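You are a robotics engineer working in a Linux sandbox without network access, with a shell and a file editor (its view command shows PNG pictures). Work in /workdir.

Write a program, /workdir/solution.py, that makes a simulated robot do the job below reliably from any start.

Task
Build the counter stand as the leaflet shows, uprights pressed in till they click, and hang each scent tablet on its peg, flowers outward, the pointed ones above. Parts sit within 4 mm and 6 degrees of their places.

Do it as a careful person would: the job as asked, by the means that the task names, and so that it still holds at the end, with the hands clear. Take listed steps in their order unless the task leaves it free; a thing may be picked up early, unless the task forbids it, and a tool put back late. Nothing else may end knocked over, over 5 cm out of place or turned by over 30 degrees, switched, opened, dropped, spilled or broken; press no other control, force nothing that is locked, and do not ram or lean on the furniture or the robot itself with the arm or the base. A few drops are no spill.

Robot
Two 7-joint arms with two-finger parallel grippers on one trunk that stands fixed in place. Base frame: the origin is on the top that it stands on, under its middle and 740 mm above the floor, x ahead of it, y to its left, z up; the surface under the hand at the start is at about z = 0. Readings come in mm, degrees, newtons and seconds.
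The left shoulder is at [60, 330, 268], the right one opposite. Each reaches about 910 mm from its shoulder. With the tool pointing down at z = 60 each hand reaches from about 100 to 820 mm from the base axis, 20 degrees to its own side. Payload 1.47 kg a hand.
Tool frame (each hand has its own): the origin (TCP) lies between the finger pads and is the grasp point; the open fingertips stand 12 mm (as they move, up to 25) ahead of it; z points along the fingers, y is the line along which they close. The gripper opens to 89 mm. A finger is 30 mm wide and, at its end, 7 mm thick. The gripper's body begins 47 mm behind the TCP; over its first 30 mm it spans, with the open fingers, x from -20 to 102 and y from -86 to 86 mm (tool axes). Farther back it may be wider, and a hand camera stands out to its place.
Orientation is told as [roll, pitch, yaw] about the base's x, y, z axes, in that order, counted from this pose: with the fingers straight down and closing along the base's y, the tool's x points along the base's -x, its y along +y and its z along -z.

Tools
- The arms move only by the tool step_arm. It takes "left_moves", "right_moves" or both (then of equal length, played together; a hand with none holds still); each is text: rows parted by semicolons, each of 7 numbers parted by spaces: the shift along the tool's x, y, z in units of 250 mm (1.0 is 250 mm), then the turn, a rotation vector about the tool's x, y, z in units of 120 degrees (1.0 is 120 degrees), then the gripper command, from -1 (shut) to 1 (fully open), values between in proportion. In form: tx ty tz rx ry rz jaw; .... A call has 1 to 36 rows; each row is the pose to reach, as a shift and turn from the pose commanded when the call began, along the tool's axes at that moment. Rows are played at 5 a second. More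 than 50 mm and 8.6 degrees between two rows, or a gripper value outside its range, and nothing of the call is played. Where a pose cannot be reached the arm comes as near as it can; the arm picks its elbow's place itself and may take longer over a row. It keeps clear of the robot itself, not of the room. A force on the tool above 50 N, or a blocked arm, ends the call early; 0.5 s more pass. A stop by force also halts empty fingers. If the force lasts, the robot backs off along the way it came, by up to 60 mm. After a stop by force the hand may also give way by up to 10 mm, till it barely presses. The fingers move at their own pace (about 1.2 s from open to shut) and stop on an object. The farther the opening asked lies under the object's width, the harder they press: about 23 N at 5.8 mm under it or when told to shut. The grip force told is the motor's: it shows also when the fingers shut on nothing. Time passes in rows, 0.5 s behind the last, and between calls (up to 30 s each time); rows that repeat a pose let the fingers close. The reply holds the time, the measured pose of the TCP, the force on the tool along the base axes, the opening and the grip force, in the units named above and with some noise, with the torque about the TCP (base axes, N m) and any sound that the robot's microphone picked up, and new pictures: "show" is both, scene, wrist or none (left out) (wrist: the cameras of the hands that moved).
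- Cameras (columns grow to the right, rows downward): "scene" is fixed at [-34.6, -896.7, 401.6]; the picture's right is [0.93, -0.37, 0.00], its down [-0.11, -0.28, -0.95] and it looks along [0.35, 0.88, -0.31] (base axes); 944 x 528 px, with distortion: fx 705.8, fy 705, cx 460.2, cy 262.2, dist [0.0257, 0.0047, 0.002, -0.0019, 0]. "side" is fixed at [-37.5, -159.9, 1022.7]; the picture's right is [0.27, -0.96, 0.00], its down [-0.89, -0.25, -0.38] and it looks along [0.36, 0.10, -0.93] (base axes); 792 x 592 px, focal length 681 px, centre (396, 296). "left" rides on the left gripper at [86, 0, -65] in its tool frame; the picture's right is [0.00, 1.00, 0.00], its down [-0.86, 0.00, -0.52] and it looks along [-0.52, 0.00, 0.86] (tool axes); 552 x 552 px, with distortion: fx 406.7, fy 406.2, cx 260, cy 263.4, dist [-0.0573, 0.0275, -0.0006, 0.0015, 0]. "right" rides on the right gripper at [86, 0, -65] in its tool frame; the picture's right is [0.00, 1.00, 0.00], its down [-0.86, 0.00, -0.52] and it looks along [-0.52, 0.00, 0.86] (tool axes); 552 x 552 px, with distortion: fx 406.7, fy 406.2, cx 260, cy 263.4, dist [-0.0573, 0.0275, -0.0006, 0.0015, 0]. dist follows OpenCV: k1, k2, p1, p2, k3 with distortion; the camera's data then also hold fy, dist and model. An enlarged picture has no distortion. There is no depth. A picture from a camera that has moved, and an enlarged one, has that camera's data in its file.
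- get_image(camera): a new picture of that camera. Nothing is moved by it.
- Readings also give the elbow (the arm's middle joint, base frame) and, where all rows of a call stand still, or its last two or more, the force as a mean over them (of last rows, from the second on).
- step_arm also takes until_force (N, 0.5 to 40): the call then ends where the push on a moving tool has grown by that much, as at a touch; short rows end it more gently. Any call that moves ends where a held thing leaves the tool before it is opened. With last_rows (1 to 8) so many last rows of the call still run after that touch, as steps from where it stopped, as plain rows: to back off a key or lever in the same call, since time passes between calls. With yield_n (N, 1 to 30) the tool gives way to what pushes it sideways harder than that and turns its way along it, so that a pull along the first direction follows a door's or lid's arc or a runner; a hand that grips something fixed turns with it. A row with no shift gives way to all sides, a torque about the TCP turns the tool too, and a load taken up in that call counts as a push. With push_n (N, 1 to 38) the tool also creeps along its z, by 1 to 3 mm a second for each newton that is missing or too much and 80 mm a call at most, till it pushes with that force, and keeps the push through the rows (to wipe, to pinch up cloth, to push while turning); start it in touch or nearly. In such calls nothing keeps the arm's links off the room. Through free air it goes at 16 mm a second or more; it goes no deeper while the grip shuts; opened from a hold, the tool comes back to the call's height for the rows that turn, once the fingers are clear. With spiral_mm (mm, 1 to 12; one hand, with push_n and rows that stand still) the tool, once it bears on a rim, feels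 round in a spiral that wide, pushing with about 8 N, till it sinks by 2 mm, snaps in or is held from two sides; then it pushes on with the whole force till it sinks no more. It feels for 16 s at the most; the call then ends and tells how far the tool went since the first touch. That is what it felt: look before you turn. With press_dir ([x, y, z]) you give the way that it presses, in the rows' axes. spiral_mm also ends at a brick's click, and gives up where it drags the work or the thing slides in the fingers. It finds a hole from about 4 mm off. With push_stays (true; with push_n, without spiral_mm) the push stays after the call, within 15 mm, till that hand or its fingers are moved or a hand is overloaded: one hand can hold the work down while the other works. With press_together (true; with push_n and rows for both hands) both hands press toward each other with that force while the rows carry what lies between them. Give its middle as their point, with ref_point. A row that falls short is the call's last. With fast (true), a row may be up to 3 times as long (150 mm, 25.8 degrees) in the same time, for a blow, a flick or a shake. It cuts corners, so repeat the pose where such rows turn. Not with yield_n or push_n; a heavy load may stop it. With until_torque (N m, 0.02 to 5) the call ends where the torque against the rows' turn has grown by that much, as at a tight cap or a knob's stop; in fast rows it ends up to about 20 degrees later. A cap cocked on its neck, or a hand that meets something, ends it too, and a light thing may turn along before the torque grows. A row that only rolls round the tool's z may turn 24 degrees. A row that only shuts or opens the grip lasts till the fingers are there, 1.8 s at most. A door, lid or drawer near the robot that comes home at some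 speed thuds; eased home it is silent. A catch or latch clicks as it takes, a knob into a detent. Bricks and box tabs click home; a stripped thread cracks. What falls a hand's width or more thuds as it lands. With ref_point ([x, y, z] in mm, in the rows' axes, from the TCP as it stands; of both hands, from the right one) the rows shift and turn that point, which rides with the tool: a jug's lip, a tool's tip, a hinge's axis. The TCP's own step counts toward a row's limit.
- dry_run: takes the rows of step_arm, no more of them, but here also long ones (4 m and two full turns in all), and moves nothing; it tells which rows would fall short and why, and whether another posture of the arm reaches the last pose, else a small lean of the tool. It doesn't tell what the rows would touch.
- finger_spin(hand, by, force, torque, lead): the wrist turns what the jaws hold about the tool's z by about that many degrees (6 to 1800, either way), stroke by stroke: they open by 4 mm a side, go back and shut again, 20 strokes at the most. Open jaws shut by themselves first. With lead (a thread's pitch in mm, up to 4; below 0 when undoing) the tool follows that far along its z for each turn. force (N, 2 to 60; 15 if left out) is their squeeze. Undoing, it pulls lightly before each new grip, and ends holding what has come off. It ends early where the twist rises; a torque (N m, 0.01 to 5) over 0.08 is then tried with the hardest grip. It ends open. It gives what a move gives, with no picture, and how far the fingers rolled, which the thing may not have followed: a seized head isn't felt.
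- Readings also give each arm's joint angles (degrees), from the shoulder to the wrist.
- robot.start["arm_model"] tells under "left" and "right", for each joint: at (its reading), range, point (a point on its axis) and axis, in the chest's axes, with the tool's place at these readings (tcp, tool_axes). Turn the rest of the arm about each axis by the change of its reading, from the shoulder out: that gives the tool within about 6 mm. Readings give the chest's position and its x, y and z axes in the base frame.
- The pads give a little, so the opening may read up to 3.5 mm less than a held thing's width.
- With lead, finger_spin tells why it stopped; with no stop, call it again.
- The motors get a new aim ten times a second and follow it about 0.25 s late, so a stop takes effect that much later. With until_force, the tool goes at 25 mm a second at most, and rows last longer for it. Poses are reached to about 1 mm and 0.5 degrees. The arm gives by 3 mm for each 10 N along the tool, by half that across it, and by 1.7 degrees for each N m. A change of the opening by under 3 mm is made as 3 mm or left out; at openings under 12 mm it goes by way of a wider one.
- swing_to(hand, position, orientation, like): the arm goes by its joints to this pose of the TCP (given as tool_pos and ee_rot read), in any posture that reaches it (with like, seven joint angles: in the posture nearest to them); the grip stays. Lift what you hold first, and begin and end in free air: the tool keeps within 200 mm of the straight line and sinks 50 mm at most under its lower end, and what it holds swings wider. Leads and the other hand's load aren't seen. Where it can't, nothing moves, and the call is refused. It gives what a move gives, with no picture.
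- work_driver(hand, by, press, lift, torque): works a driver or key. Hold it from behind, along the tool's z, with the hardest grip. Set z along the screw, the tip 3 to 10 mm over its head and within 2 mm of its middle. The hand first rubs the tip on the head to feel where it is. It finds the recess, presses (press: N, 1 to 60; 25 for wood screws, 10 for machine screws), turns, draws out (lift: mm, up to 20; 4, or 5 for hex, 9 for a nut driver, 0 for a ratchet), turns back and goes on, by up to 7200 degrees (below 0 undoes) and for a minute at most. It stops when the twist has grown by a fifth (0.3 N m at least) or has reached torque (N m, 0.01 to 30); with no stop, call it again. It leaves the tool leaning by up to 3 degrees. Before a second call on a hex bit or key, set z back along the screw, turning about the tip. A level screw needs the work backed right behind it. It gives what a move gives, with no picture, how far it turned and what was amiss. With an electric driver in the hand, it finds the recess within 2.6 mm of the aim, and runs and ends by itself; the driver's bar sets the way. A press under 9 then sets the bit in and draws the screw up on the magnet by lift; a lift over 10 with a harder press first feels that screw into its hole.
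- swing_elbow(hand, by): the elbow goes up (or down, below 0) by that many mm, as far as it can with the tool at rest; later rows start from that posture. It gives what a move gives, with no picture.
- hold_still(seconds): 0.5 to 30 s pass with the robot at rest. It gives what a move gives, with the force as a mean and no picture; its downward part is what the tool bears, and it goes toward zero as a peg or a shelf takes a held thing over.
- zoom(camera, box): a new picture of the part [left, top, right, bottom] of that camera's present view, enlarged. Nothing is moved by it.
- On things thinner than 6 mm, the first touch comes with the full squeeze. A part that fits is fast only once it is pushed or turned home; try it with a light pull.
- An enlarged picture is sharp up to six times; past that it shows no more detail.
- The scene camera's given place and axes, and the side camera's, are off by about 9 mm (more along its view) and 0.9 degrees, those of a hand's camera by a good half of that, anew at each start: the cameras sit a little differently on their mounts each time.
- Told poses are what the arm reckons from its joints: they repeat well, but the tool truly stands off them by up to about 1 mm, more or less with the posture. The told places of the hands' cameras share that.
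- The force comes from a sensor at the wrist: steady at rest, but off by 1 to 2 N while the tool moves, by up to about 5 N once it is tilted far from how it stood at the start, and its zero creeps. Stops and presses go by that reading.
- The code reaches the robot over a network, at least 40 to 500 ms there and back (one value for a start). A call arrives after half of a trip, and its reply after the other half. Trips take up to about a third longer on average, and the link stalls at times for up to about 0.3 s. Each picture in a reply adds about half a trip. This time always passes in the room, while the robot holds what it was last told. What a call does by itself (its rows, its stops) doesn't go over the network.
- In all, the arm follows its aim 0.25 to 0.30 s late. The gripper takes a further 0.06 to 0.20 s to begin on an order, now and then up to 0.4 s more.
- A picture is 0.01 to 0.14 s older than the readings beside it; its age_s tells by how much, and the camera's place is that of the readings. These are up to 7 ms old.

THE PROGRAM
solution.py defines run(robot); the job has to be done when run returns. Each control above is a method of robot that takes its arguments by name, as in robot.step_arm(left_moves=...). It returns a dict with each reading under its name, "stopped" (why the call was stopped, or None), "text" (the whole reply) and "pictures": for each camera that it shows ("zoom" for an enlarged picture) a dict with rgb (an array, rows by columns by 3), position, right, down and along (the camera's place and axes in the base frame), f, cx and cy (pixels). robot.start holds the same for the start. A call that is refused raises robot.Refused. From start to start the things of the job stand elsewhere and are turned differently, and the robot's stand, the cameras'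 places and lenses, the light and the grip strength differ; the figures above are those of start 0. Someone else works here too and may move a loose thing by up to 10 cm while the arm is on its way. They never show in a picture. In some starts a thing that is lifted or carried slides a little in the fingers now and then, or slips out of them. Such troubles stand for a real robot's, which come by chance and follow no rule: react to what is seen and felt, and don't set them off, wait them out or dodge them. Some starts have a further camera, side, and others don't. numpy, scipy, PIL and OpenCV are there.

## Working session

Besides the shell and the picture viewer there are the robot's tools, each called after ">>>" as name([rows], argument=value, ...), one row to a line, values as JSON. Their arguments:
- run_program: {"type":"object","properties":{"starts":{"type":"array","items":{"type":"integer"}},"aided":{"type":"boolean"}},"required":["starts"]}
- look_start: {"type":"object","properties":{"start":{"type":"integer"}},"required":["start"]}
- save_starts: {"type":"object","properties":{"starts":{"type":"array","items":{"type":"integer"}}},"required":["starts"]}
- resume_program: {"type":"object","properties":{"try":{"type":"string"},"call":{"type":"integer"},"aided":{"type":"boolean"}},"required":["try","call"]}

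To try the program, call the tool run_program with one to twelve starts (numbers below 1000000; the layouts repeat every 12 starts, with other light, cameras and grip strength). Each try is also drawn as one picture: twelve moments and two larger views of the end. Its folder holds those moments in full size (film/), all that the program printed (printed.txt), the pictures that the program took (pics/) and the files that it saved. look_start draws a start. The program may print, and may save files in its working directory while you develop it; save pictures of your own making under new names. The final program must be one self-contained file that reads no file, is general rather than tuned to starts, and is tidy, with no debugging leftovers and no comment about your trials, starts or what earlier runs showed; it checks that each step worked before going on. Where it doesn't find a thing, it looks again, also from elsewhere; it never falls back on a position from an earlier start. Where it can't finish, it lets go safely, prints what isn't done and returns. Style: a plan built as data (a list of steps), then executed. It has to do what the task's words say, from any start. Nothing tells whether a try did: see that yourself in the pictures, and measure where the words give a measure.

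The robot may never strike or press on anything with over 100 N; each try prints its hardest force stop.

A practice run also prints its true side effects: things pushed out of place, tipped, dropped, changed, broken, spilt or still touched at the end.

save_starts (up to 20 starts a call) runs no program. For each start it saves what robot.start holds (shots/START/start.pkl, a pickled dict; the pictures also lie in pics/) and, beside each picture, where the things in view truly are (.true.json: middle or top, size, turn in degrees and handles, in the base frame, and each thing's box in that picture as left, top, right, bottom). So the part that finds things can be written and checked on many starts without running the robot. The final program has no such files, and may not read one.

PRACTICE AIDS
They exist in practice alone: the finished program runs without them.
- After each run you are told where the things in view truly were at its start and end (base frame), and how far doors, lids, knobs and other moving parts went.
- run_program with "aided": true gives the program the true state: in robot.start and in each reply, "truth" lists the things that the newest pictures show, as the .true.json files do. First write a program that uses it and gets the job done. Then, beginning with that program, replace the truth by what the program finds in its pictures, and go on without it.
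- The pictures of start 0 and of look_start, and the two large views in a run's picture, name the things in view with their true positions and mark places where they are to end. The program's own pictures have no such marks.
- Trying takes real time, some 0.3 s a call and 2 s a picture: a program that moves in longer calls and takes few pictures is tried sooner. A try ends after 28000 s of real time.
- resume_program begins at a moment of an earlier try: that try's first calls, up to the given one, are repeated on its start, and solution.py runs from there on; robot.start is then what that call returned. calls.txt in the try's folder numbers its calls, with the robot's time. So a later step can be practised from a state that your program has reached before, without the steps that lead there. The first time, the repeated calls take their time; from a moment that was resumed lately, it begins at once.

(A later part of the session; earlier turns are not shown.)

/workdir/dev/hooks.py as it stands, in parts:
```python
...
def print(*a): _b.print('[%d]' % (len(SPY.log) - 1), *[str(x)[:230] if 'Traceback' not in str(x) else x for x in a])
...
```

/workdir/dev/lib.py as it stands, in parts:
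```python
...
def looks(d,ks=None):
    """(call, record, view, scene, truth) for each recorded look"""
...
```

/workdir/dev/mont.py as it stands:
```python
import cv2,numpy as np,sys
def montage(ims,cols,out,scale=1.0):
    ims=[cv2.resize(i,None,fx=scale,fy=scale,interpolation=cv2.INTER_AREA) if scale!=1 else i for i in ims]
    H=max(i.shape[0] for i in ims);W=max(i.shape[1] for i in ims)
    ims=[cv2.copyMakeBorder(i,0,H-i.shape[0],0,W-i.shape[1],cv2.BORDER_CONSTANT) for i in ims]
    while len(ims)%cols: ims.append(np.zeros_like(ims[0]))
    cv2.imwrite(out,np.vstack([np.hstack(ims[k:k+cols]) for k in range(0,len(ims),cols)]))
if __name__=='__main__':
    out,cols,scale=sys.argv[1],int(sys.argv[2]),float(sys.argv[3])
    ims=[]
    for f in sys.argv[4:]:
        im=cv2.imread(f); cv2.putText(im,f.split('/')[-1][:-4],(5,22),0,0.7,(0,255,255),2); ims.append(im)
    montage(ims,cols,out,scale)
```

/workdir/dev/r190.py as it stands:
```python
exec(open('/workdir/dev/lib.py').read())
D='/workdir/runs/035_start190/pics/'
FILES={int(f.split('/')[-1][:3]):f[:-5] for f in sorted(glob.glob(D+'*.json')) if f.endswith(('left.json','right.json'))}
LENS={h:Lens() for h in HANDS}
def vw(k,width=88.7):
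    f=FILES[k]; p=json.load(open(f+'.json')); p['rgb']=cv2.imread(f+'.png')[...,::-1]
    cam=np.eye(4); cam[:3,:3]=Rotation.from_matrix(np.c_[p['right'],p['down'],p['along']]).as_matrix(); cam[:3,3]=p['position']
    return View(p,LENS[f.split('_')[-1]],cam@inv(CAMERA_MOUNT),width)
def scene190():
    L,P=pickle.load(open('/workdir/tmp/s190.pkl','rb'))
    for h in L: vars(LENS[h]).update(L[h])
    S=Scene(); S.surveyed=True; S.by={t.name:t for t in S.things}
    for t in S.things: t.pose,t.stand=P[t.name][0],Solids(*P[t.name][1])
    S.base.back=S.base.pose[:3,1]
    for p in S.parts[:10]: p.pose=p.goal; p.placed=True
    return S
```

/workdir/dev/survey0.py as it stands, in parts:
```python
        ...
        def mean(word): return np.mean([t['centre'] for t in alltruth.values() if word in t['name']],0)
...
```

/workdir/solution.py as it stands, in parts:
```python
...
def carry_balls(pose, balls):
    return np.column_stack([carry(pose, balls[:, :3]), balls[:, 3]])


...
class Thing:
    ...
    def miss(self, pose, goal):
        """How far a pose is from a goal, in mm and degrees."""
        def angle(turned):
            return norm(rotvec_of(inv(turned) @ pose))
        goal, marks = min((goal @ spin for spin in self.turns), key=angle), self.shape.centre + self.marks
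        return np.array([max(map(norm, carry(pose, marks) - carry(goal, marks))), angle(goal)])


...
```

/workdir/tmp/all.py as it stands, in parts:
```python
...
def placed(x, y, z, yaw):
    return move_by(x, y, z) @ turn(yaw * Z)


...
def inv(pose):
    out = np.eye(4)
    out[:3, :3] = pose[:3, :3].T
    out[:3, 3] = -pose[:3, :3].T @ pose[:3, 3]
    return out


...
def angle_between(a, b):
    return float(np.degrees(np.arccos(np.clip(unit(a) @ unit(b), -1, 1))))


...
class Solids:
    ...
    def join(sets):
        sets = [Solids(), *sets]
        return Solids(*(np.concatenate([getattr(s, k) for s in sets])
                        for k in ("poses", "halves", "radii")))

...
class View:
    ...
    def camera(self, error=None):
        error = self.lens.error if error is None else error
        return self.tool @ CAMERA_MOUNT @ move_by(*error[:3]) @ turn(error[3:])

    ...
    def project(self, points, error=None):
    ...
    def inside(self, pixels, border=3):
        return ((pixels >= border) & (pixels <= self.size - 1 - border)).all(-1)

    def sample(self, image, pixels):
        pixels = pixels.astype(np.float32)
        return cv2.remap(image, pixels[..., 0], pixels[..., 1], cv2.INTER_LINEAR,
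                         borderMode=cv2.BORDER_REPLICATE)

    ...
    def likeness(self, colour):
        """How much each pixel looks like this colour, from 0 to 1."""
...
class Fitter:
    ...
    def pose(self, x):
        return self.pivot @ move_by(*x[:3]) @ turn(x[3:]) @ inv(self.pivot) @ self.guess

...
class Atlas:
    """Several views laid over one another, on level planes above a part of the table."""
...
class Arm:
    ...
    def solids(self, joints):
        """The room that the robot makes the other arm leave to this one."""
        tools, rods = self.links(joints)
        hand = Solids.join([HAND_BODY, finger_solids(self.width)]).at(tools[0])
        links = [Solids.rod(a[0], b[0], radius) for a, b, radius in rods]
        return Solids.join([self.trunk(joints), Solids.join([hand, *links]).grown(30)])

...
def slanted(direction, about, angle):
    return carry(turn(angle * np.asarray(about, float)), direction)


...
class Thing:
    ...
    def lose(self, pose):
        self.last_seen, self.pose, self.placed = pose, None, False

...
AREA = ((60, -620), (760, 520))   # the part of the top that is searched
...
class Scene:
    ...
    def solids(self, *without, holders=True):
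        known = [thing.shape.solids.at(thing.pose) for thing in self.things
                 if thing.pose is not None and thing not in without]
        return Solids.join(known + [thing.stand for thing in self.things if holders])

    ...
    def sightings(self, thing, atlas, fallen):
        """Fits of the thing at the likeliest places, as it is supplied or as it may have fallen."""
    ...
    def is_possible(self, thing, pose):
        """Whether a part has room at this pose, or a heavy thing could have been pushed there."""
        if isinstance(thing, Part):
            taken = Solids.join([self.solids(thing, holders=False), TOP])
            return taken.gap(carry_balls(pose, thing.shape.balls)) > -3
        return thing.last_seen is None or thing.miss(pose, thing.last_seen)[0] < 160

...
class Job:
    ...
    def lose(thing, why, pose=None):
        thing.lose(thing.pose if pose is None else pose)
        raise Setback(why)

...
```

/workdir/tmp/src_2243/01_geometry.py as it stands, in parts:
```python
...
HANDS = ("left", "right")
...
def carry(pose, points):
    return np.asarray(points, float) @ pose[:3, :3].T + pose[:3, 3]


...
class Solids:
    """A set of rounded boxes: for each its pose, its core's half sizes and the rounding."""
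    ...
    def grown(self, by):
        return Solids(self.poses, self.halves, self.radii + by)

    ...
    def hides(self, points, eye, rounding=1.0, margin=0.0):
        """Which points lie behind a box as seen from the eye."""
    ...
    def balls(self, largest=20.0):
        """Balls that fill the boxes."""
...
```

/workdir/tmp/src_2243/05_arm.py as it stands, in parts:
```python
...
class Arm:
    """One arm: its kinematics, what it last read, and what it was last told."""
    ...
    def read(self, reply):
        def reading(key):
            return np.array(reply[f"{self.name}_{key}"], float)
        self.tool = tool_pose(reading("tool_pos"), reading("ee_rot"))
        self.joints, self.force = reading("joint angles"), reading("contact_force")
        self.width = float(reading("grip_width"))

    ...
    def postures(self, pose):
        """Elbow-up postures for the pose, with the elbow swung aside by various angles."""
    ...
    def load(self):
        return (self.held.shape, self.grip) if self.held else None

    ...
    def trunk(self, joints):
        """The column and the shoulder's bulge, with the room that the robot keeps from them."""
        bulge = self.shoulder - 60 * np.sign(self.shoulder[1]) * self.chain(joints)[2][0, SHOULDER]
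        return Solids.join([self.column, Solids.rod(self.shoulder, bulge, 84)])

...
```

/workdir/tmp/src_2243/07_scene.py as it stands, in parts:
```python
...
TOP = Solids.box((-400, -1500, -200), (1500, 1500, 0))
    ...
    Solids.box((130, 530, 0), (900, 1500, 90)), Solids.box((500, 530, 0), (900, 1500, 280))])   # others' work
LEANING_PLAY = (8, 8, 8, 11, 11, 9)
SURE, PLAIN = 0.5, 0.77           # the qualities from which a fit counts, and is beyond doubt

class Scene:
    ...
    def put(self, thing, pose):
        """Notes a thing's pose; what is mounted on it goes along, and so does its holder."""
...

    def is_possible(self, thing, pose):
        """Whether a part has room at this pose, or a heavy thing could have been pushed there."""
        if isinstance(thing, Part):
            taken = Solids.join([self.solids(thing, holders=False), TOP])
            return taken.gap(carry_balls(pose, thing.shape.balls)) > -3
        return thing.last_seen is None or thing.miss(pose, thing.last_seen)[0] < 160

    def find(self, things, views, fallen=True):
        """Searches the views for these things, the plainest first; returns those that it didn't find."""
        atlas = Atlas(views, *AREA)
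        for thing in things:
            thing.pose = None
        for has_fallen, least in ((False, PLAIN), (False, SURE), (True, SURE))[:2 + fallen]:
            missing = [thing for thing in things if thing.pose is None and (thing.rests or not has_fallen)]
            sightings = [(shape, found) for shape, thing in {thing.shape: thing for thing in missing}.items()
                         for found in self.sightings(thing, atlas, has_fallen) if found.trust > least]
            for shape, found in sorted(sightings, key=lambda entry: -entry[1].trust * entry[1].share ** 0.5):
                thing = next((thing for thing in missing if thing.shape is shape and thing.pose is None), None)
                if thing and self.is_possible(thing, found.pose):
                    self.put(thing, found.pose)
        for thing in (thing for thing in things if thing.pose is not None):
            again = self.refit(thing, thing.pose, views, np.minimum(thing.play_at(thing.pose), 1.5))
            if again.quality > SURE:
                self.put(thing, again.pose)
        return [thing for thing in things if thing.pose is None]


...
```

View /workdir/tmp/h190.png

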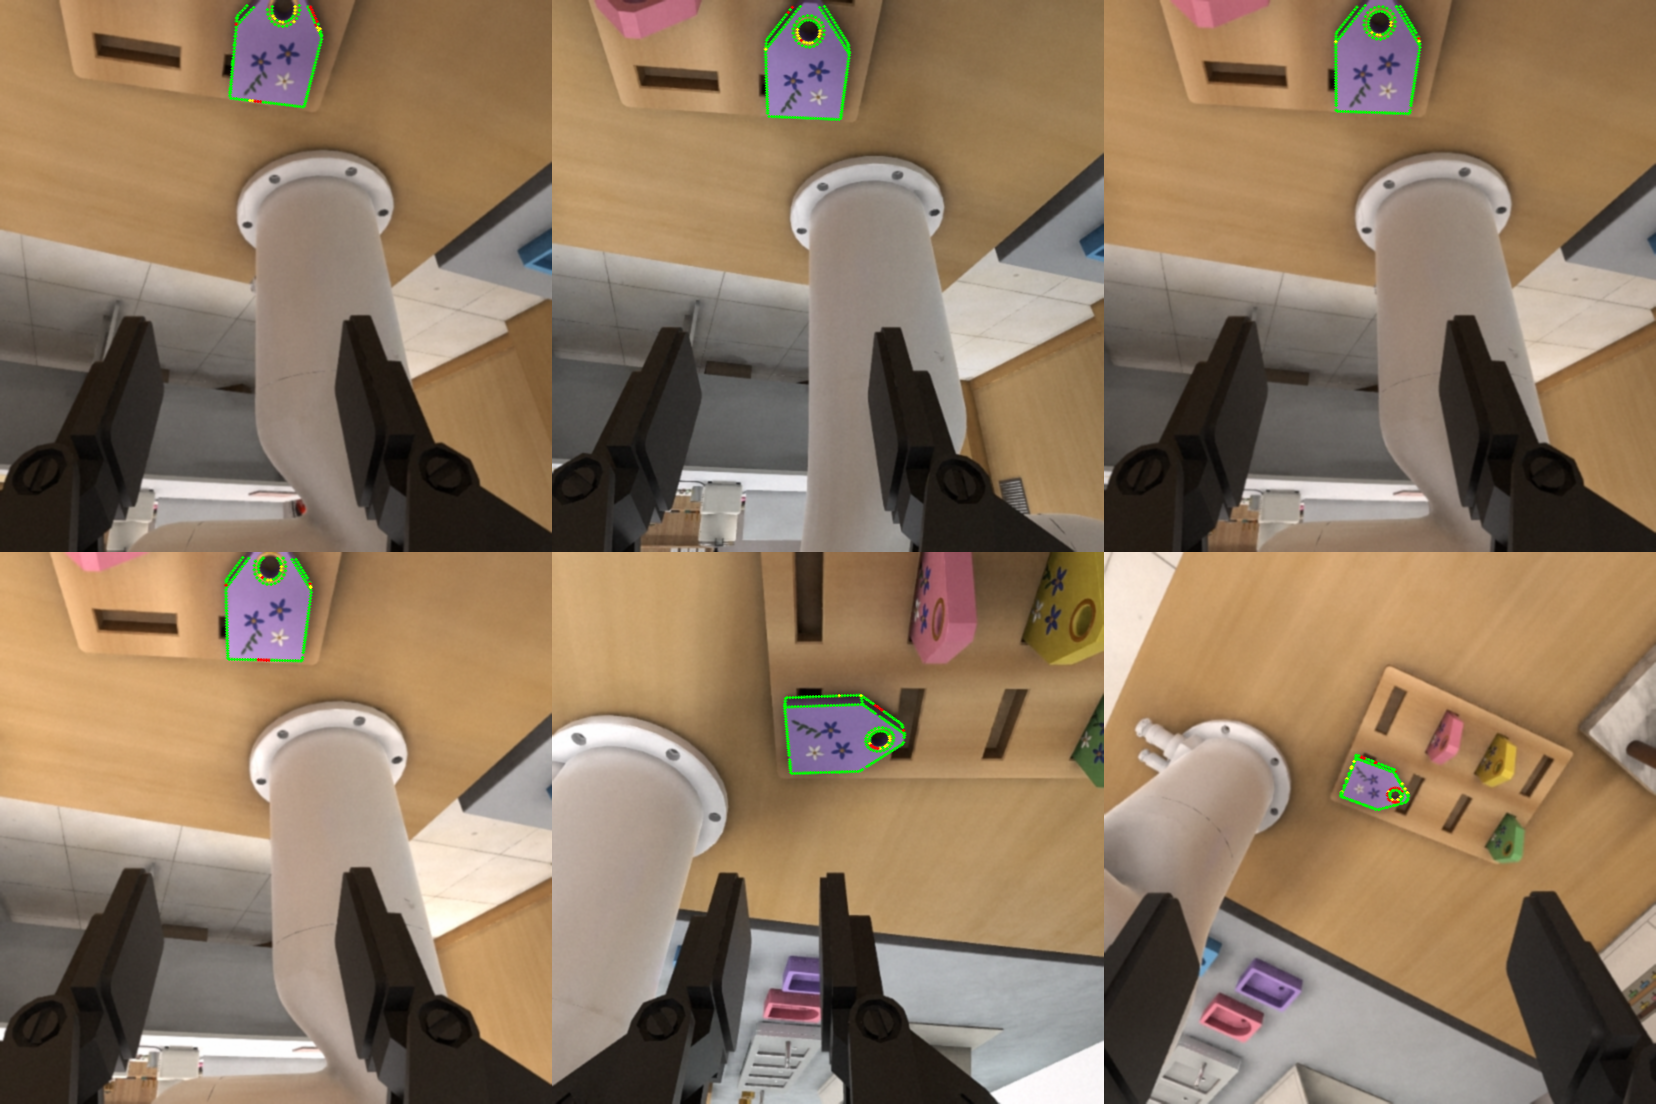

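```bash
cd /workdir; export OMP_NUM_THREADS=1; sed -n 1,172p src/05_arm.py; sed -n 108,157p src/01_geometry.py; cat > dev/t125.py <<'E'
exec(open('/workdir/dev/r190.py').read())
S=scene190(); p=S.by['purple pointed tablet']; true=pickle.load(open('/workdir/tmp/true190.pkl','rb')); p.pose=None
st=pickle.load(open('/workdir/shots/0/start.pkl','rb')); A={h:Arm(h,st) for h in HANDS}
for k in (415,437,451,462,480):
    v=vw(k,56); a=A[FILES[k].split('_')[-1]]
    for j in sorted(a.postures(v.tool),key=a.strain)[:6]:
        T=a.trunk(j).grown(-22); pts=carry(true,p.shape.balls[:,:3])
        print(k,a.name,j.round(),[round(Solids(T.poses[i:i+1],T.halves[i:i+1],T.radii[i:i+1]).hides(pts,v.eye,margin=.8).mean(),2) for i in range(len(T.radii))])
E
python3 dev/t125.py
```

```text
# ---------------------------------------------------------------- the arms

SHOULDER, UPPER_ARM, ELBOW, WRIST, FLANGE = 1, 2, 3, 5, 6   # joints whose points are used
SWIVELS = (0, -15, 15, -30, 30, -45, 45, -60, 60)
LIMIT_MARGIN = np.array([6, 8, 8, 2, 8, 12, 5])
CLEARANCE = 25.0                  # what a swinging arm keeps from everything
PARKED = (-160, 18, 65, 80, 0, 85, 90)   # out to the side, with the shoulder's bulge turned away
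RAISED = (-20, 0, 70, 0, 120)            # the middle joints, with the hand high up and near the shoulder
ESCAPES = (50 * Z, 110 * Z, 190 * Z, 280 * Z, 35 * X, 35 * X + 150 * Z)   # shifts toward free air
HAND_BALLS = HAND_BODY.balls(26) + (0, 0, 0, 2.0)


class Arm:
    """One arm: its kinematics, what it last read, and what it was last told."""

    def __init__(self, name, start):
        model, axes = start["arm_model"][name], start["chest axes"]
        chest = frame(start["chest position"], axes[0], axes[2])
        self.name, self.lens = name, Lens()
        self.rest = np.array(model["at"], float)
        self.low, self.high = np.array(model["range"], float).T
        self.points = carry(chest, model["point"])
        self.axes = unit(model["axis"]) @ chest[:3, :3].T
        self.rest_tool = chest @ frame(model["tcp"], model["tool_axes"][0], model["tool_axes"][2])
        self.cross = np.cross(np.eye(3), self.axes[:, None])
        self.shoulder = self.points[SHOULDER]
        foot = self.shoulder * (1, 1, 0)
        self.column = Solids.rod(foot, self.shoulder, 80)   # with the room that the robot keeps from it
        self.read(start)
        self.aim, self.opening = self.tool, FULL_OPENING
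        self.held = self.grip = self.pinch = None   # the part in the fingers, its pose there, its width
        self.way_out = []                           # the poses that lead back into free air
        self.resting = False                        # whether it is parked
        self.barred = []                            # postures that it couldn't be brought to

    def read(self, reply):
        def reading(key):
            return np.array(reply[f"{self.name}_{key}"], float)
        self.tool = tool_pose(reading("tool_pos"), reading("ee_rot"))
        self.joints, self.force = reading("joint angles"), reading("contact_force")
        self.width = float(reading("grip_width"))

    def chain(self, joints):
        """For rows of joint angles: the tool's poses, and the joints' points and axes."""
        a = np.radians(np.atleast_2d(joints) - self.rest)[..., None, None]
        turns = np.eye(3) + np.sin(a) * self.cross + (1 - np.cos(a)) * (self.cross @ self.cross)
        links = np.tile(np.eye(4), (len(a), 7, 1, 1))
        links[..., :3, :3] = turns
        links[..., :3, 3] = self.points - (turns @ self.points[..., None])[..., 0]
        for k in range(1, 7):
            links[:, k] = links[:, k - 1] @ links[:, k]
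        points = (links[..., :3, :3] @ self.points[..., None])[..., 0] + links[..., :3, 3]
        axes = (links[..., :3, :3] @ self.axes[..., None])[..., 0]
        return links[:, 6] @ self.rest_tool, points, axes

    def solve(self, joints, pose, swivels=None, rounds=8):
        """Least joint steps to the pose, as the arm takes them, and which rows get there."""
        for _ in range(rounds):
            tools, points, axes = self.chain(joints)
            turns = Rotation.from_matrix(pose[:3, :3] @ tools[:, :3, :3].transpose(0, 2, 1))
            error = np.hstack([(pose[:3, 3] - tools[:, :3, 3]) / 500, turns.as_rotvec()])
            reached = np.abs(error).max(1) < 5e-4
            slopes = np.dstack([np.cross(axes, tools[:, None, :3, 3] - points) / 500, axes])
            if swivels is not None:
                reach = unit(points[:, WRIST] - self.shoulder)
                level = unit(np.cross(Z, reach))
                a = np.radians(swivels)[:, None]
                across = np.cos(a) * level + np.sin(a) * np.cross(reach, level)
                elbow = np.cross(axes, points[:, ELBOW, None] - points) * (np.arange(7) < 3)[:, None]
                slopes = np.dstack([slopes, np.einsum("njk,nk->nj", elbow, across) / 500])
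                error = np.c_[error, np.einsum("nk,nk->n", self.shoulder - points[:, ELBOW], across) / 500]
            elif reached.all():
                break
            normal = slopes.transpose(0, 2, 1) @ slopes + 1e-4 * np.eye(error.shape[1])
            step = np.degrees(slopes @ np.linalg.solve(normal, error[..., None]))[..., 0]
            joints = joints + step / np.maximum(np.abs(step).max(1, keepdims=True) / 25, 1)
        return joints, reached

    def postures(self, pose):
        """Elbow-up postures for the pose, with the elbow swung aside by various angles."""
        offset = pose[:3, 3] - self.shoulder
        if norm(offset - 245 * pose[:3, 2]) > 715:
            return np.zeros((0, 7))
        radius = norm(offset[:2])
        seeds = np.array([(np.degrees(np.arctan2(offset[1], offset[0])) * self.axes[0, 2],
                           np.interp(radius, (250, 700), (-40, 40)), 0,
                           np.interp(radius, (250, 700), (150, 60)), 0, 70, roll)
                          for roll in range(-180, 180, 30)])
        best = (self.chain(seeds)[0][:, :3, :3] * pose[:3, :3]).sum((1, 2)).argmax()
        joints, _ = self.solve(seeds[[best] * len(SWIVELS)], pose, SWIVELS, 11)
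        joints, reached = self.solve(joints, pose)
        joints[:, ::2] = (joints[:, ::2] + 180) % 360 - 180
        for barred in self.barred:
            reached &= np.abs(joints - barred).max(1) > 10
        return joints[reached & (self.leeway(joints) > 0) & (np.abs(joints[:, 2]) < 80)]

    def strain(self, path):
        """How unhandy a joint path is: twisted, near a limit, or far from the present posture."""
        path = np.atleast_2d(path)
        return (0.05 * np.abs(path[:, [2, 4]]).max(0).sum() + 0.01 * np.abs(path[0] - self.joints).max()
                - 0.3 * min(self.leeway(path).min(), 12))

    def leeway(self, joints):
        """Degrees to spare before a joint nears its limit, or the arm is fully stretched or folded."""
        spare = (np.minimum(joints - self.low, self.high - joints) - LIMIT_MARGIN).min(-1)
        folded = 178.5 - 10.5 * ramp(joints[..., 2], 15, 45) - joints[..., 3]
        return np.minimum(spare, np.minimum(joints[..., 3] - 20, folded))

    def follow(self, joints, poses):
        """The joint paths through the poses, from those of the postures that can follow them."""
        paths = joints[:, None]
        for pose in poses:
            if len(paths):
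                joints, reached = self.solve(paths[:, -1], pose)
                good = reached & (self.leeway(joints) > 0) & (np.abs(joints - paths[:, -1]).max(1) < 20)
                paths = np.concatenate([paths, joints[:, None]], 1)[good]
        return list(paths[:, 1:])

    def links(self, joints):
        """The tool's poses, and the arm's links as rods: two ends and a radius each."""
        tools, p, axes = self.chain(joints)
        forearm = p[:, WRIST] + axes[:, 4] * ((p[:, ELBOW] - p[:, WRIST]) * axes[:, 4]).sum(1)[:, None]
        return tools, [(p[:, SHOULDER], p[:, UPPER_ARM], 62), (p[:, ELBOW], forearm, 74),
                       (forearm, p[:, WRIST], 58),
                       (p[:, WRIST] - 25 * axes[:, 5], p[:, WRIST] + 25 * axes[:, 5], 54)]

    def hand(self, opening, load=None):
        """Balls, in the tool's axes, that fill the hand and a load given as (shape, grip)."""
        balls = [HAND_BALLS, finger_balls(round(opening))]
        return np.vstack(balls + ([carry_balls(load[1], load[0].balls)] if load else []))

    @property
    def load(self):
        return (self.held.shape, self.grip) if self.held else None

    @property
    def down(self):
        """Straight down, in the axes of the next rows."""
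        return (-self.aim[2, :3]).tolist()

    def holds(self):
        return self.held is not None and abs(self.width - self.pinch) < 3.5

    def trunk(self, joints):
        """The column and the shoulder's bulge, with the room that the robot keeps from them."""
        bulge = self.shoulder - 60 * np.sign(self.shoulder[1]) * self.chain(joints)[2][0, SHOULDER]
        return Solids.join([self.column, Solids.rod(self.shoulder, bulge, 84)])

    def solids(self, joints):
        """The room that the robot makes the other arm leave to this one."""
        tools, rods = self.links(joints)
        hand = Solids.join([HAND_BODY, finger_solids(self.width)]).at(tools[0])
        links = [Solids.rod(a[0], b[0], radius) for a, b, radius in rods]
        return Solids.join([self.trunk(joints), Solids.join([hand, *links]).grown(30)])

    def gaps(self, path, room, hand=None):
        """The clearance at each posture of a path: of the links, and of the hand's balls if given."""
        tools, rods = self.links(path)
        balls = np.concatenate([np.dstack([a[:, None] + np.linspace(0, 1, 7)[:, None] * (b - a)[:, None],
                                           np.full((len(a), 7), radius)]) for a, b, radius in rods], 1)
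        for k, tool in enumerate(tools):
            gap = room.gap(balls[k])
            if hand is not None:
                at = carry_balls(tool, hand)
                upper = Solids.rod(rods[0][0][k], rods[0][1][k], 63)
                gap = min(gap, room.gap(at), Solids.join([self.column, upper]).gap(at))
            yield gap


@functools.cache
class Solids:
    """A set of rounded boxes: for each its pose, its core's half sizes and the rounding."""

    def __init__(self, poses=(), halves=(), radii=()):
        self.poses = np.reshape(poses, (-1, 4, 4)).astype(float)
        self.halves = np.reshape(halves, (-1, 3)).astype(float)
        self.radii = np.reshape(radii, -1).astype(float)

    @staticmethod
    def box(low, high, radius=0.0):
        low, high = np.minimum(low, high), np.maximum(low, high)
        return Solids(move_by(*(low + high) / 2), np.maximum((high - low) / 2 - radius, 0), radius)

    @staticmethod
    def rod(a, b, radius):
        a, b = np.asarray(a, float), np.asarray(b, float)
        side = X if abs(unit(b - a)[0]) < 0.9 else Y
        return Solids(frame((a + b) / 2, side, b - a), (0, 0, norm(b - a) / 2), radius)

    @staticmethod
    def join(sets):
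        sets = [Solids(), *sets]
        return Solids(*(np.concatenate([getattr(s, k) for s in sets])
                        for k in ("poses", "halves", "radii")))

    def at(self, pose):
        return Solids(pose @ self.poses, self.halves, self.radii)

    def grown(self, by):
        return Solids(self.poses, self.halves, self.radii + by)

    def local(self, points):
        """The points in each box's own axes: boxes x points x 3."""
        return (points[None] - self.poses[:, None, :3, 3]) @ self.poses[:, :3, :3]

    def gap(self, balls):
        """The least distance from any of the balls (x, y, z, radius) to any of the boxes."""
        if not len(self.radii) or not len(balls):
            return np.inf
        low, high = balls[:, :3].min(0), balls[:, :3].max(0)
        extent = (np.abs(self.poses[:, :3, :3]) @ self.halves[..., None])[..., 0]
        apart = np.abs(self.poses[:, :3, 3] - (low + high) / 2) - extent - (high - low) / 2
        near = np.linalg.norm(np.maximum(apart, 0), axis=1) - self.radii < balls[:, 3].max() + 40
        if not near.any():
            return 40.0
        some = Solids(self.poses[near], self.halves[near], self.radii[near])
        out = np.maximum(np.abs(some.local(balls[:, :3])) - some.halves[:, None], 0)
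        distance = np.sqrt(np.einsum("bpk,bpk->bp", out, out))
        return min(float((distance - some.radii[:, None] - balls[:, 3]).min()), 40.0)

415 right [ 33. -44.   0. 156.   4.  92.  10.] [np.float64(0.0), np.float64(0.0)]
415 right [ 50. -45. -15. 156.  -2.  92.  20.] [np.float64(0.0), np.float64(0.0)]
415 right [ 16. -45.  15. 156.  11.  93.  -0.] [np.float64(0.0), np.float64(0.0)]
415 right [  0. -50.  27. 155.  17.  96. -10.] [np.float64(0.0), np.float64(0.0)]
415 right [ 66. -50. -27. 156.  -9.  93.  30.] [np.float64(0.0), np.float64(0.0)]
415 right [-13. -56.  37. 154.  23. 101. -20.] [np.float64(0.0), np.float64(0.0)]
437 left [69. 22. -0. 94. 26. 68. 75.] [np.float64(0.0), np.float64(0.0)]
437 left [41. 26. 34. 95. 11. 64. 85.] [np.float64(0.0), np.float64(0.0)]
437 left [24. 35. 57. 95. -5. 63. 95.] [np.float64(0.0), np.float64(0.0)]
437 left [ 96.  26. -34.  93.  40.  74.  67.] [np.float64(0.0), np.float64(0.0)]
437 left [ 16.  45.  72.  94. -21.  66. 105.] [np.float64(0.0), np.float64(0.0)]
437 left [111.  35. -57.  91.  52.  81.  61.] [np.float64(0.0), np.float64(0.0)]
451 right [ 31. -43.   0. 155.   5.  91.  12.] [np.float64(0.0), np.float64(0.0)]
451 right [ 48. -44. -15. 155.  -2.  91.  22.] [np.float64(0.0), np.float64(0.0)]
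451 right [ 13. -44.  15. 155.  12.  93.   2.] [np.float64(0.0), np.float64(0.0)]
451 right [ 64. -49. -28. 155.  -9.  92.  33.] [np.float64(0.0), np.float64(0.0)]
451 right [ -3. -49.  28. 154.  18.  96.  -8.] [np.float64(0.0), np.float64(0.0)]
451 right [-17. -55.  38. 153.  24. 101. -18.] [np.float64(0.0), np.float64(0.0)]
462 right [ 30. -45.   0. 156.   5.  91.  12.] [np.float64(0.0), np.float64(0.0)]
462 right [ 47. -46. -14. 156.  -2.  91.  22.] [np.float64(0.0), np.float64(0.0)]
462 right [ 13. -46.  14. 156.  12.  93.   2.] [np.float64(0.0), np.float64(0.0)]
462 right [ 63. -50. -27. 156.  -9.  92.  33.] [np.float64(0.0), np.float64(0.0)]
462 right [ -2. -50.  27. 155.  18.  96.  -7.] [np.float64(0.0), np.float64(0.0)]
462 right [-16. -57.  37. 154.  24. 101. -17.] [np.float64(0.0), np.float64(0.0)]
480 left [  38.   20.   46.  113.  -22.   43. -162.] [np.float64(0.0), np.float64(0.0)]
480 left [  22.   32.   67.  111.  -40.   49. -151.] [np.float64(0.0), np.float64(0.0)]
480 left [  16.   44.   79.  110.  -55.   58. -143.] [np.float64(0.0), np.float64(0.0)]
480 left [140.  32. -67. 111.  40.  49. 156.] [np.float64(0.0), np.float64(0.0)]
480 left [124.  20. -46. 113.  21.  43. 168.] [np.float64(0.0), np.float64(0.0)]
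480 left [145.  44. -79. 110.  54.  58. 148.] [np.float64(0.0), np.float64(0.0)]
```

```bash
cd /workdir; export OMP_NUM_THREADS=1; cat > dev/wood.py <<'E'
RING = 50 * np.array([slanted(X, Z, yaw) for yaw in range(0, 360, 10)])
def woodness(S, thing, pose, views):
    centre, others, wood = thing.centre(pose), S.solids(thing, holders=False), [0.5] * 6
    for view in views:
        ring = RING + centre + (centre - view.eye) * centre[2] / (view.eye - centre)[2]
        pixels = view.project(ring)
        seen = view.inside(pixels) & ~Solids.join([others, view.blinds]).hides(ring, view.eye)
        wood += list(view.sample(view.likeness("wood"), pixels[None])[0, seen])
    return np.mean(wood)
E
cat > dev/t126.py <<'E'
exec(open('/workdir/dev/r190.py').read()); exec(open('/workdir/dev/wood.py').read())
S=scene190(); p=S.by['purple pointed tablet']; p.lose(placed(163,-242,-31,0))
for ks in ((354,),(366,369,372),(379,382,384),(404,408,412),(418,421,430),(441,),(454,456,458),(465,467,469),(486,),(498,501,503)):
    V=[vw(k) for k in ks]; p.pose=None; A=Atlas(V,*AREA); print(ks)
    for fallen in (False,True):
      if fallen and len(ks)>1 and ks[0]>380: continue
      F=[f for f in S.sightings(p,A,fallen) if f.trust>0.45]
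      for f in sorted(F,key=lambda f:-f.trust*f.share**.5)[:(7 if fallen else 2)]: print('   ',fallen,p.centre(f.pose),'tilt %.0f'%angle_between(f.pose[:3,2],Z),'score %.2f share %.2f n %d trust %.2f wood %.2f'%(f.score,f.share,len(f.matches),f.trust,woodness(S,p,f.pose,[e.view for e,_,_ in f.matches])),S.is_possible(p,f.pose))
E
timeout 400 python3 dev/t126.py
```

```text
(354,)
    True [ 237.23 -517.16   25.49] tilt 89 score 0.92 share 1.00 n 1 trust 0.70 wood 0.07 True
    True [ 225.19 -522.9    20.19] tilt 61 score 0.90 share 1.00 n 1 trust 0.68 wood 0.07 False
    True [ 225.73 -482.49   57.79] tilt 134 score 0.88 share 1.00 n 1 trust 0.66 wood 0.07 True
    True [ 234.05 -497.22   43.42] tilt 136 score 0.87 share 1.00 n 1 trust 0.65 wood 0.07 True
    True [ 239.03 -521.04   21.64] tilt 64 score 0.85 share 1.00 n 1 trust 0.63 wood 0.07 True
    True [ 221.26 -520.61   22.72] tilt 131 score 0.84 share 1.00 n 1 trust 0.62 wood 0.07 True
    True [ 223.16 -498.05   42.97] tilt 135 score 0.82 share 1.00 n 1 trust 0.60 wood 0.07 True
(366, 369, 372)
    False [ 236.49 -560.96   36.94] tilt 0 score 0.47 share 0.79 n 3 trust 0.47 wood 0.03 True
    True [ 183.2  -241.07   23.35] tilt 90 score 0.99 share 0.51 n 2 trust 0.99 wood 0.66 True
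    True [ 237.35 -546.49   33.33] tilt 98 score 0.61 share 1.00 n 3 trust 0.61 wood 0.03 True
    True [ 173.17 -274.07   45.85] tilt 29 score 0.76 share 0.63 n 2 trust 0.76 wood 0.69 True
    True [ 260.13 -556.37   33.58] tilt 34 score 0.60 share 1.00 n 3 trust 0.60 wood 0.03 True
    True [ 182.53 -242.33   24.1 ] tilt 82 score 0.82 share 0.52 n 2 trust 0.82 wood 0.67 True
    True [ 173.91 -251.72   26.34] tilt 65 score 0.67 share 0.76 n 2 trust 0.67 wood 0.55 True
    True [ 245.1  -562.99    5.13] tilt 124 score 0.57 share 1.00 n 3 trust 0.57 wood 0.03 False
(379, 382, 384)
    True [ 233.46 -557.06   14.08] tilt 88 score 0.62 share 1.00 n 3 trust 0.62 wood 0.03 True
    True [ 259.35 -561.31   33.  ] tilt 34 score 0.62 share 1.00 n 3 trust 0.62 wood 0.03 True
    True [ 201.98 -555.52   23.08] tilt 40 score 0.61 share 1.00 n 3 trust 0.61 wood 0.03 False
    True [ 233.55 -557.     13.95] tilt 89 score 0.60 share 1.00 n 3 trust 0.60 wood 0.03 True
    True [ 231.67 -564.15   17.84] tilt 66 score 0.58 share 1.00 n 3 trust 0.58 wood 0.03 False
    True [ 226.68 -571.95   31.81] tilt 26 score 0.57 share 1.00 n 3 trust 0.57 wood 0.03 True
    True [ 222.77 -548.06   29.5 ] tilt 149 score 0.56 share 1.00 n 3 trust 0.56 wood 0.03 True
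(404, 408, 412)
(418, 421, 430)
    False [ 167.64 -238.35   36.94] tilt 0 score 0.46 share 0.82 n 3 trust 0.46 wood 0.63 True
    False [ 161.89 -240.67   36.99] tilt 0 score 0.45 share 0.79 n 3 trust 0.45 wood 0.58 True
(441,)
    False [ 157.66 -236.97   36.94] tilt 0 score 0.73 share 0.74 n 1 trust 0.51 wood 0.80 True
    True [ 221.04 -519.67   35.42] tilt 128 score 0.95 share 1.00 n 1 trust 0.73 wood 0.07 True
    True [ 221.16 -520.6    35.64] tilt 61 score 0.90 share 1.00 n 1 trust 0.68 wood 0.07 True
    True [ 236.72 -511.04   25.02] tilt 90 score 0.87 share 1.00 n 1 trust 0.65 wood 0.07 True
    True [ 183.04 -239.32   25.17] tilt 91 score 0.87 share 1.00 n 1 trust 0.65 wood 0.93 True
    True [ 183.53 -240.69   22.89] tilt 90 score 0.87 share 1.00 n 1 trust 0.65 wood 0.93 True
    True [ 183.72 -241.24   21.96] tilt 90 score 0.87 share 1.00 n 1 trust 0.65 wood 0.93 True
    True [ 225.56 -518.43   19.86] tilt 59 score 0.81 share 1.00 n 1 trust 0.59 wood 0.07 True
(454, 456, 458)
    False [ 155.31 -240.98   36.99] tilt 0 score 0.47 share 0.82 n 3 trust 0.47 wood 0.71 True
(465, 467, 469)
    False [ 169.91 -239.09   36.98] tilt 0 score 0.49 share 0.79 n 3 trust 0.49 wood 0.76 True
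    False [ 191.34 -231.52   36.98] tilt 0 score 0.48 share 0.82 n 3 trust 0.48 wood 0.75 True
(486,)
    False [ 159.55 -245.01   37.  ] tilt 0 score 0.68 share 0.75 n 1 trust 0.46 wood 0.79 True
    True [ 231.69 -523.25   19.84] tilt 88 score 0.91 share 1.00 n 1 trust 0.69 wood 0.07 True
    True [ 239.46 -522.25   20.56] tilt 64 score 0.91 share 1.00 n 1 trust 0.69 wood 0.07 False
    True [ 219.72 -497.48   40.15] tilt 142 score 0.86 share 1.00 n 1 trust 0.64 wood 0.07 True
    True [ 226.21 -521.13   22.  ] tilt 58 score 0.86 share 1.00 n 1 trust 0.64 wood 0.07 False
    True [ 226.33 -522.65   20.42] tilt 47 score 0.86 share 1.00 n 1 trust 0.64 wood 0.07 True
    True [ 252.08 -526.08   16.37] tilt 48 score 0.85 share 1.00 n 1 trust 0.63 wood 0.07 False
    True [ 217.57 -510.08   32.78] tilt 43 score 0.84 share 1.00 n 1 trust 0.62 wood 0.07 True
(498, 501, 503)
    False [ 235.78 -563.56   36.94] tilt 0 score 0.45 share 0.79 n 3 trust 0.45 wood 0.03 True
```

```bash
cd /workdir; export OMP_NUM_THREADS=1; ls runs | grep -E "^03[0-4]|^02" | tr '\n' ' '; cat > dev/t127.py <<'E'
exec(open('/workdir/dev/lib.py').read()); exec(open('/workdir/dev/wood.py').read())
for d in ('033_start180','033_start183','033_start186','033_start184'):
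    W=[]
    for k,r,v,S,truth in looks(d):
        if not r['surveyed'] or r['caller'] not in ('views_of',) and k%4: continue
        for t in S.parts:
            if t.pose is not None and not t.placed and v.inside(v.project(t.centre(t.pose)),30) and carry(inv(v.camera()),t.centre(t.pose))[2]>100:
                W.append((round(woodness(S,t,t.pose,[v]),2),k,t.name,t.centre(t.pose).round()))
    W.sort(key=lambda w:w[0]); print(d,len(W),np.percentile([w[0] for w in W],(0,5,25,50)))
    for w in W[:5]: print('   ',w)
E
timeout 200 python3 dev/t127.py
```

```text
020_start128 020_start129 020_start130 020_start131 020_start132 020_start133 020_start134 020_start135 021_start129 022_start133 023_start136 023_start137 023_start138 023_start139 023_start140 023_start141 023_start142 023_start143 024_start144 024_start145 024_start146 024_start147 024_start148 024_start149 024_start150 024_start151 025_start152 025_start153 025_start154 025_start155 025_start156 025_start157 025_start158 025_start159 026_start156 027_start153 028_start160 028_start161 028_start162 028_start163 028_start164 028_start165 028_start166 028_start167 029_start168 029_start169 029_start170 029_start171 029_start172 029_start173 029_start174 029_start179 030_start173 031_start173 032_start173 033_start180 033_start181 033_start182 033_start183 033_start184 033_start185 033_start186 033_start187 034_start183 033_start180 94 [0.22 0.33 0.59 0.73]
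    (np.float64(0.22), 172, 'green arched tablet', array([ 212., -381.,   37.]))
    (np.float64(0.23), 64, 'header sign', array([214., 229.,  31.]))
    (np.float64(0.23), 144, 'purple pointed tablet', array([ 160., -373.,   37.]))
    (np.float64(0.32), 172, 'yellow arched tablet', array([ 171., -306.,   37.]))
    (np.float64(0.33), 144, 'yellow arched tablet', array([ 171., -306.,   37.]))
033_start183 248 [0.1  0.33 0.57 0.74]
    (np.float64(0.1), 276, 'green pointed tablet', array([ 396., -365.,   37.]))
    (np.float64(0.12), 276, 'blue arched tablet', array([ 414., -300.,   37.]))
    (np.float64(0.16), 276, 'pink arched tablet', array([ 345., -350.,   37.]))
    (np.float64(0.16), 1644, 'pink arched tablet', array([270.,  60.,  31.]))
    (np.float64(0.19), 1048, 'pink arched tablet', array([270., 120.,  31.]))
033_start186 47 [0.07 0.45 0.69 0.76]
    (np.float64(0.07), 248, 'header sign', array([284., 128.,  31.]))
    (np.float64(0.41), 60, 'plain rail', array([142.,   6.,  11.]))
    (np.float64(0.43), 156, 'slotted rail', array([ 489., -116.,   11.]))
    (np.float64(0.49), 240, 'header sign', array([284., 128.,  31.]))
    (np.float64(0.5), 344, 'green arched tablet', array([ 306., -232.,   90.]))
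033_start184 52 [0.41 0.5  0.59 0.74]
    (np.float64(0.41), 128, 'pink pointed tablet', array([ 308., -263.,   37.]))
    (np.float64(0.46), 224, 'yellow pointed tablet', array([ 361., -266.,   37.]))
    (np.float64(0.5), 64, 'blue arched tablet', array([ 415., -268.,   37.]))
    (np.float64(0.5), 128, 'yellow arched tablet', array([ 255., -261.,   37.]))
    (np.float64(0.5), 128, 'purple pointed tablet', array([ 252., -328.,   38.]))
```

```bash
cd /workdir; export OMP_NUM_THREADS=1; cp solution.py tmp/solution_10of10.py; python3 - <<'E'
p='src/07_scene.py'; s=open(p).read()
old=s[s.index('    def is_possible(self, thing, pose):'):s.index('        for thing in (thing for thing in things if thing.pose is not None):')]
new='''    def is_over_top(self, part, found):
        """Whether the wooden top shows round a sighting, as it doesn't round a look-alike on another bench."""
        centre, others, wood = part.centre(found.pose), self.solids(part, holders=False), [0.5] * 6
        for view in (edges.view for edges, _, _ in found.matches):
            ring = RING + centre + (centre - view.eye) * centre[2] / (view.eye - centre)[2]
            pixels = view.project(ring)
            seen = view.inside(pixels) & ~Solids.join([others, view.blinds]).hides(ring, view.eye)
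            wood += list(view.sample(view.likeness("wood"), pixels[None])[0, seen])
        return np.mean(wood) > 0.15

    def is_possible(self, thing, found):
        """Whether a part has room on the top where it seems to be, or a heavy thing could have been pushed there."""
        if isinstance(thing, Part):
            gap = Solids.join([self.solids(thing, holders=False), TOP]).gap(carry_balls(found.pose, thing.shape.balls))
            return gap > -3 and (not self.surveyed or self.is_over_top(thing, found))
        return thing.last_seen is None or thing.miss(found.pose, thing.last_seen)[0] < 160

    def find(self, things, views, fallen=True):
        """Searches the views for these things, the plainest first; returns those that it didn't find."""
        atlas = Atlas(views, *AREA)
        for thing in things:
            thing.pose = None
        for least, ways in ((PLAIN, {False}), (SURE, {False, fallen})):
            missing = [thing for thing in things if thing.pose is None]
            sightings = [((found.trust - 0.1 * has_fallen) * found.share ** 0.5, shape, found)
                         for shape, thing in {thing.shape: thing for thing in missing}.items()
                         for has_fallen in ways if thing.rests or not has_fallen
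                         for found in self.sightings(thing, atlas, has_fallen) if found.trust > least]
            for _, shape, found in sorted(sightings, key=lambda entry: -entry[0]):
                thing = next((thing for thing in missing if thing.shape is shape and thing.pose is None), None)
                if thing and self.is_possible(thing, found):
                    self.put(thing, found.pose)
'''
s=s.replace(old,new)
s=s.replace('''LEANING_PLAY = (8, 8, 8, 11, 11, 9)
''','''RING = 50 * np.array([slanted(X, Z, yaw) for yaw in range(0, 360, 10)])
LEANING_PLAY = (8, 8, 8, 11, 11, 9)
''')
open(p,'w').write(s)
E
grep -n "is_possible" src/*.py; awk 'length>120' src/*.py | wc -l
cat > dev/t128.py <<'E'
exec(open('/workdir/dev/r190.py').read())
S=scene190(); p=S.by['purple pointed tablet']; p.lose(placed(163,-242,-31,0)); true=pickle.load(open('/workdir/tmp/true190.pkl','rb'))
for ks in ((354,),(379,382,384),(418,421,430),(441,),(486,),(498,501,503)):
    S.find([p],[vw(k) for k in ks]); print(ks,None if p.pose is None else (p.centre(p.pose),p.miss(p.pose,true)))
E
timeout 300 python3 dev/t128.py; awk '$1>=340 && $1<=362' runs/035_start190/calls.txt | tr '\n' ';'
```

```text
src/07_scene.py:98:    def is_possible(self, thing, found):
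src/07_scene.py:118:                if thing and self.is_possible(thing, found):
0
(354,) (array([ 188.36, -246.74,    5.28]), array([19.08,  1.45]))
(379, 382, 384) None
(418, 421, 430) (array([ 184.  , -240.7 ,   23.24]), array([0.46, 2.04]))
(441,) (array([ 183.06, -239.36,   25.11]), array([2.9 , 1.48]))
(486,) (array([ 186.3 , -246.6 ,    5.23]), array([18.73,  1.09]))
(498, 501, 503) (array([ 182.98, -242.87,   24.4 ]), array([2.53, 0.7 ]))
340 859.9 s step_arm;341 862.7 s swing_to;342 863.6 s step_arm;343 865.7 s step_arm;344 868.4 s swing_to;345 870.5 s swing_to;346 871.6 s swing_to;347 872.6 s step_arm;348 874.1 s swing_to;349 875.5 s swing_to;350 877.1 s swing_to;351 879.4 s swing_to;352 880.4 s step_arm;353 882.3 s swing_to;354 883.3 s step_arm;355 915.6 s swing_to;356 917.8 s swing_to;357 918.7 s step_arm;358 921.2 s swing_to;359 923.3 s swing_to;360 925.4 s swing_to;361 926.3 s step_arm;362 928.7 s swing_to;
```

>>> save_starts(starts=[190])

```text
shots/190: start.pkl, pics/000_scene.true.json, pics/000_right.true.json, pics/000_left.true.json, pics/000_side.true.json
```

```bash
cd /workdir; cat runs/035_start189/printed.txt; export OMP_NUM_THREADS=1; python3 - <<'E'
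import glob
from PIL import Image, ImageDraw
fs=sorted(glob.glob('runs/035_start189/pics/*.png'))
sel=[f for f in fs if 140<int(f.split('/')[-1][:3])<300][:35]
W=Image.new('RGB',(236*7,236*5),'white')
for k,f in enumerate(sel):
    im=Image.open(f).convert('RGB').resize((236,236)); ImageDraw.Draw(im).text((4,4),f.split('/')[-1],fill='red')
    W.paste(im,((k%7)*236,(k//7)*236))
W.save('tmp/loop189.png')
E
```

```text
mount the slotted rail: it isn't where it was
mount the slotted rail: no grasp was found that leads to its place
mount the slotted rail: it isn't where it was
mount the slotted rail: it isn't where it was
The stand is built and the tablets are hung.
```

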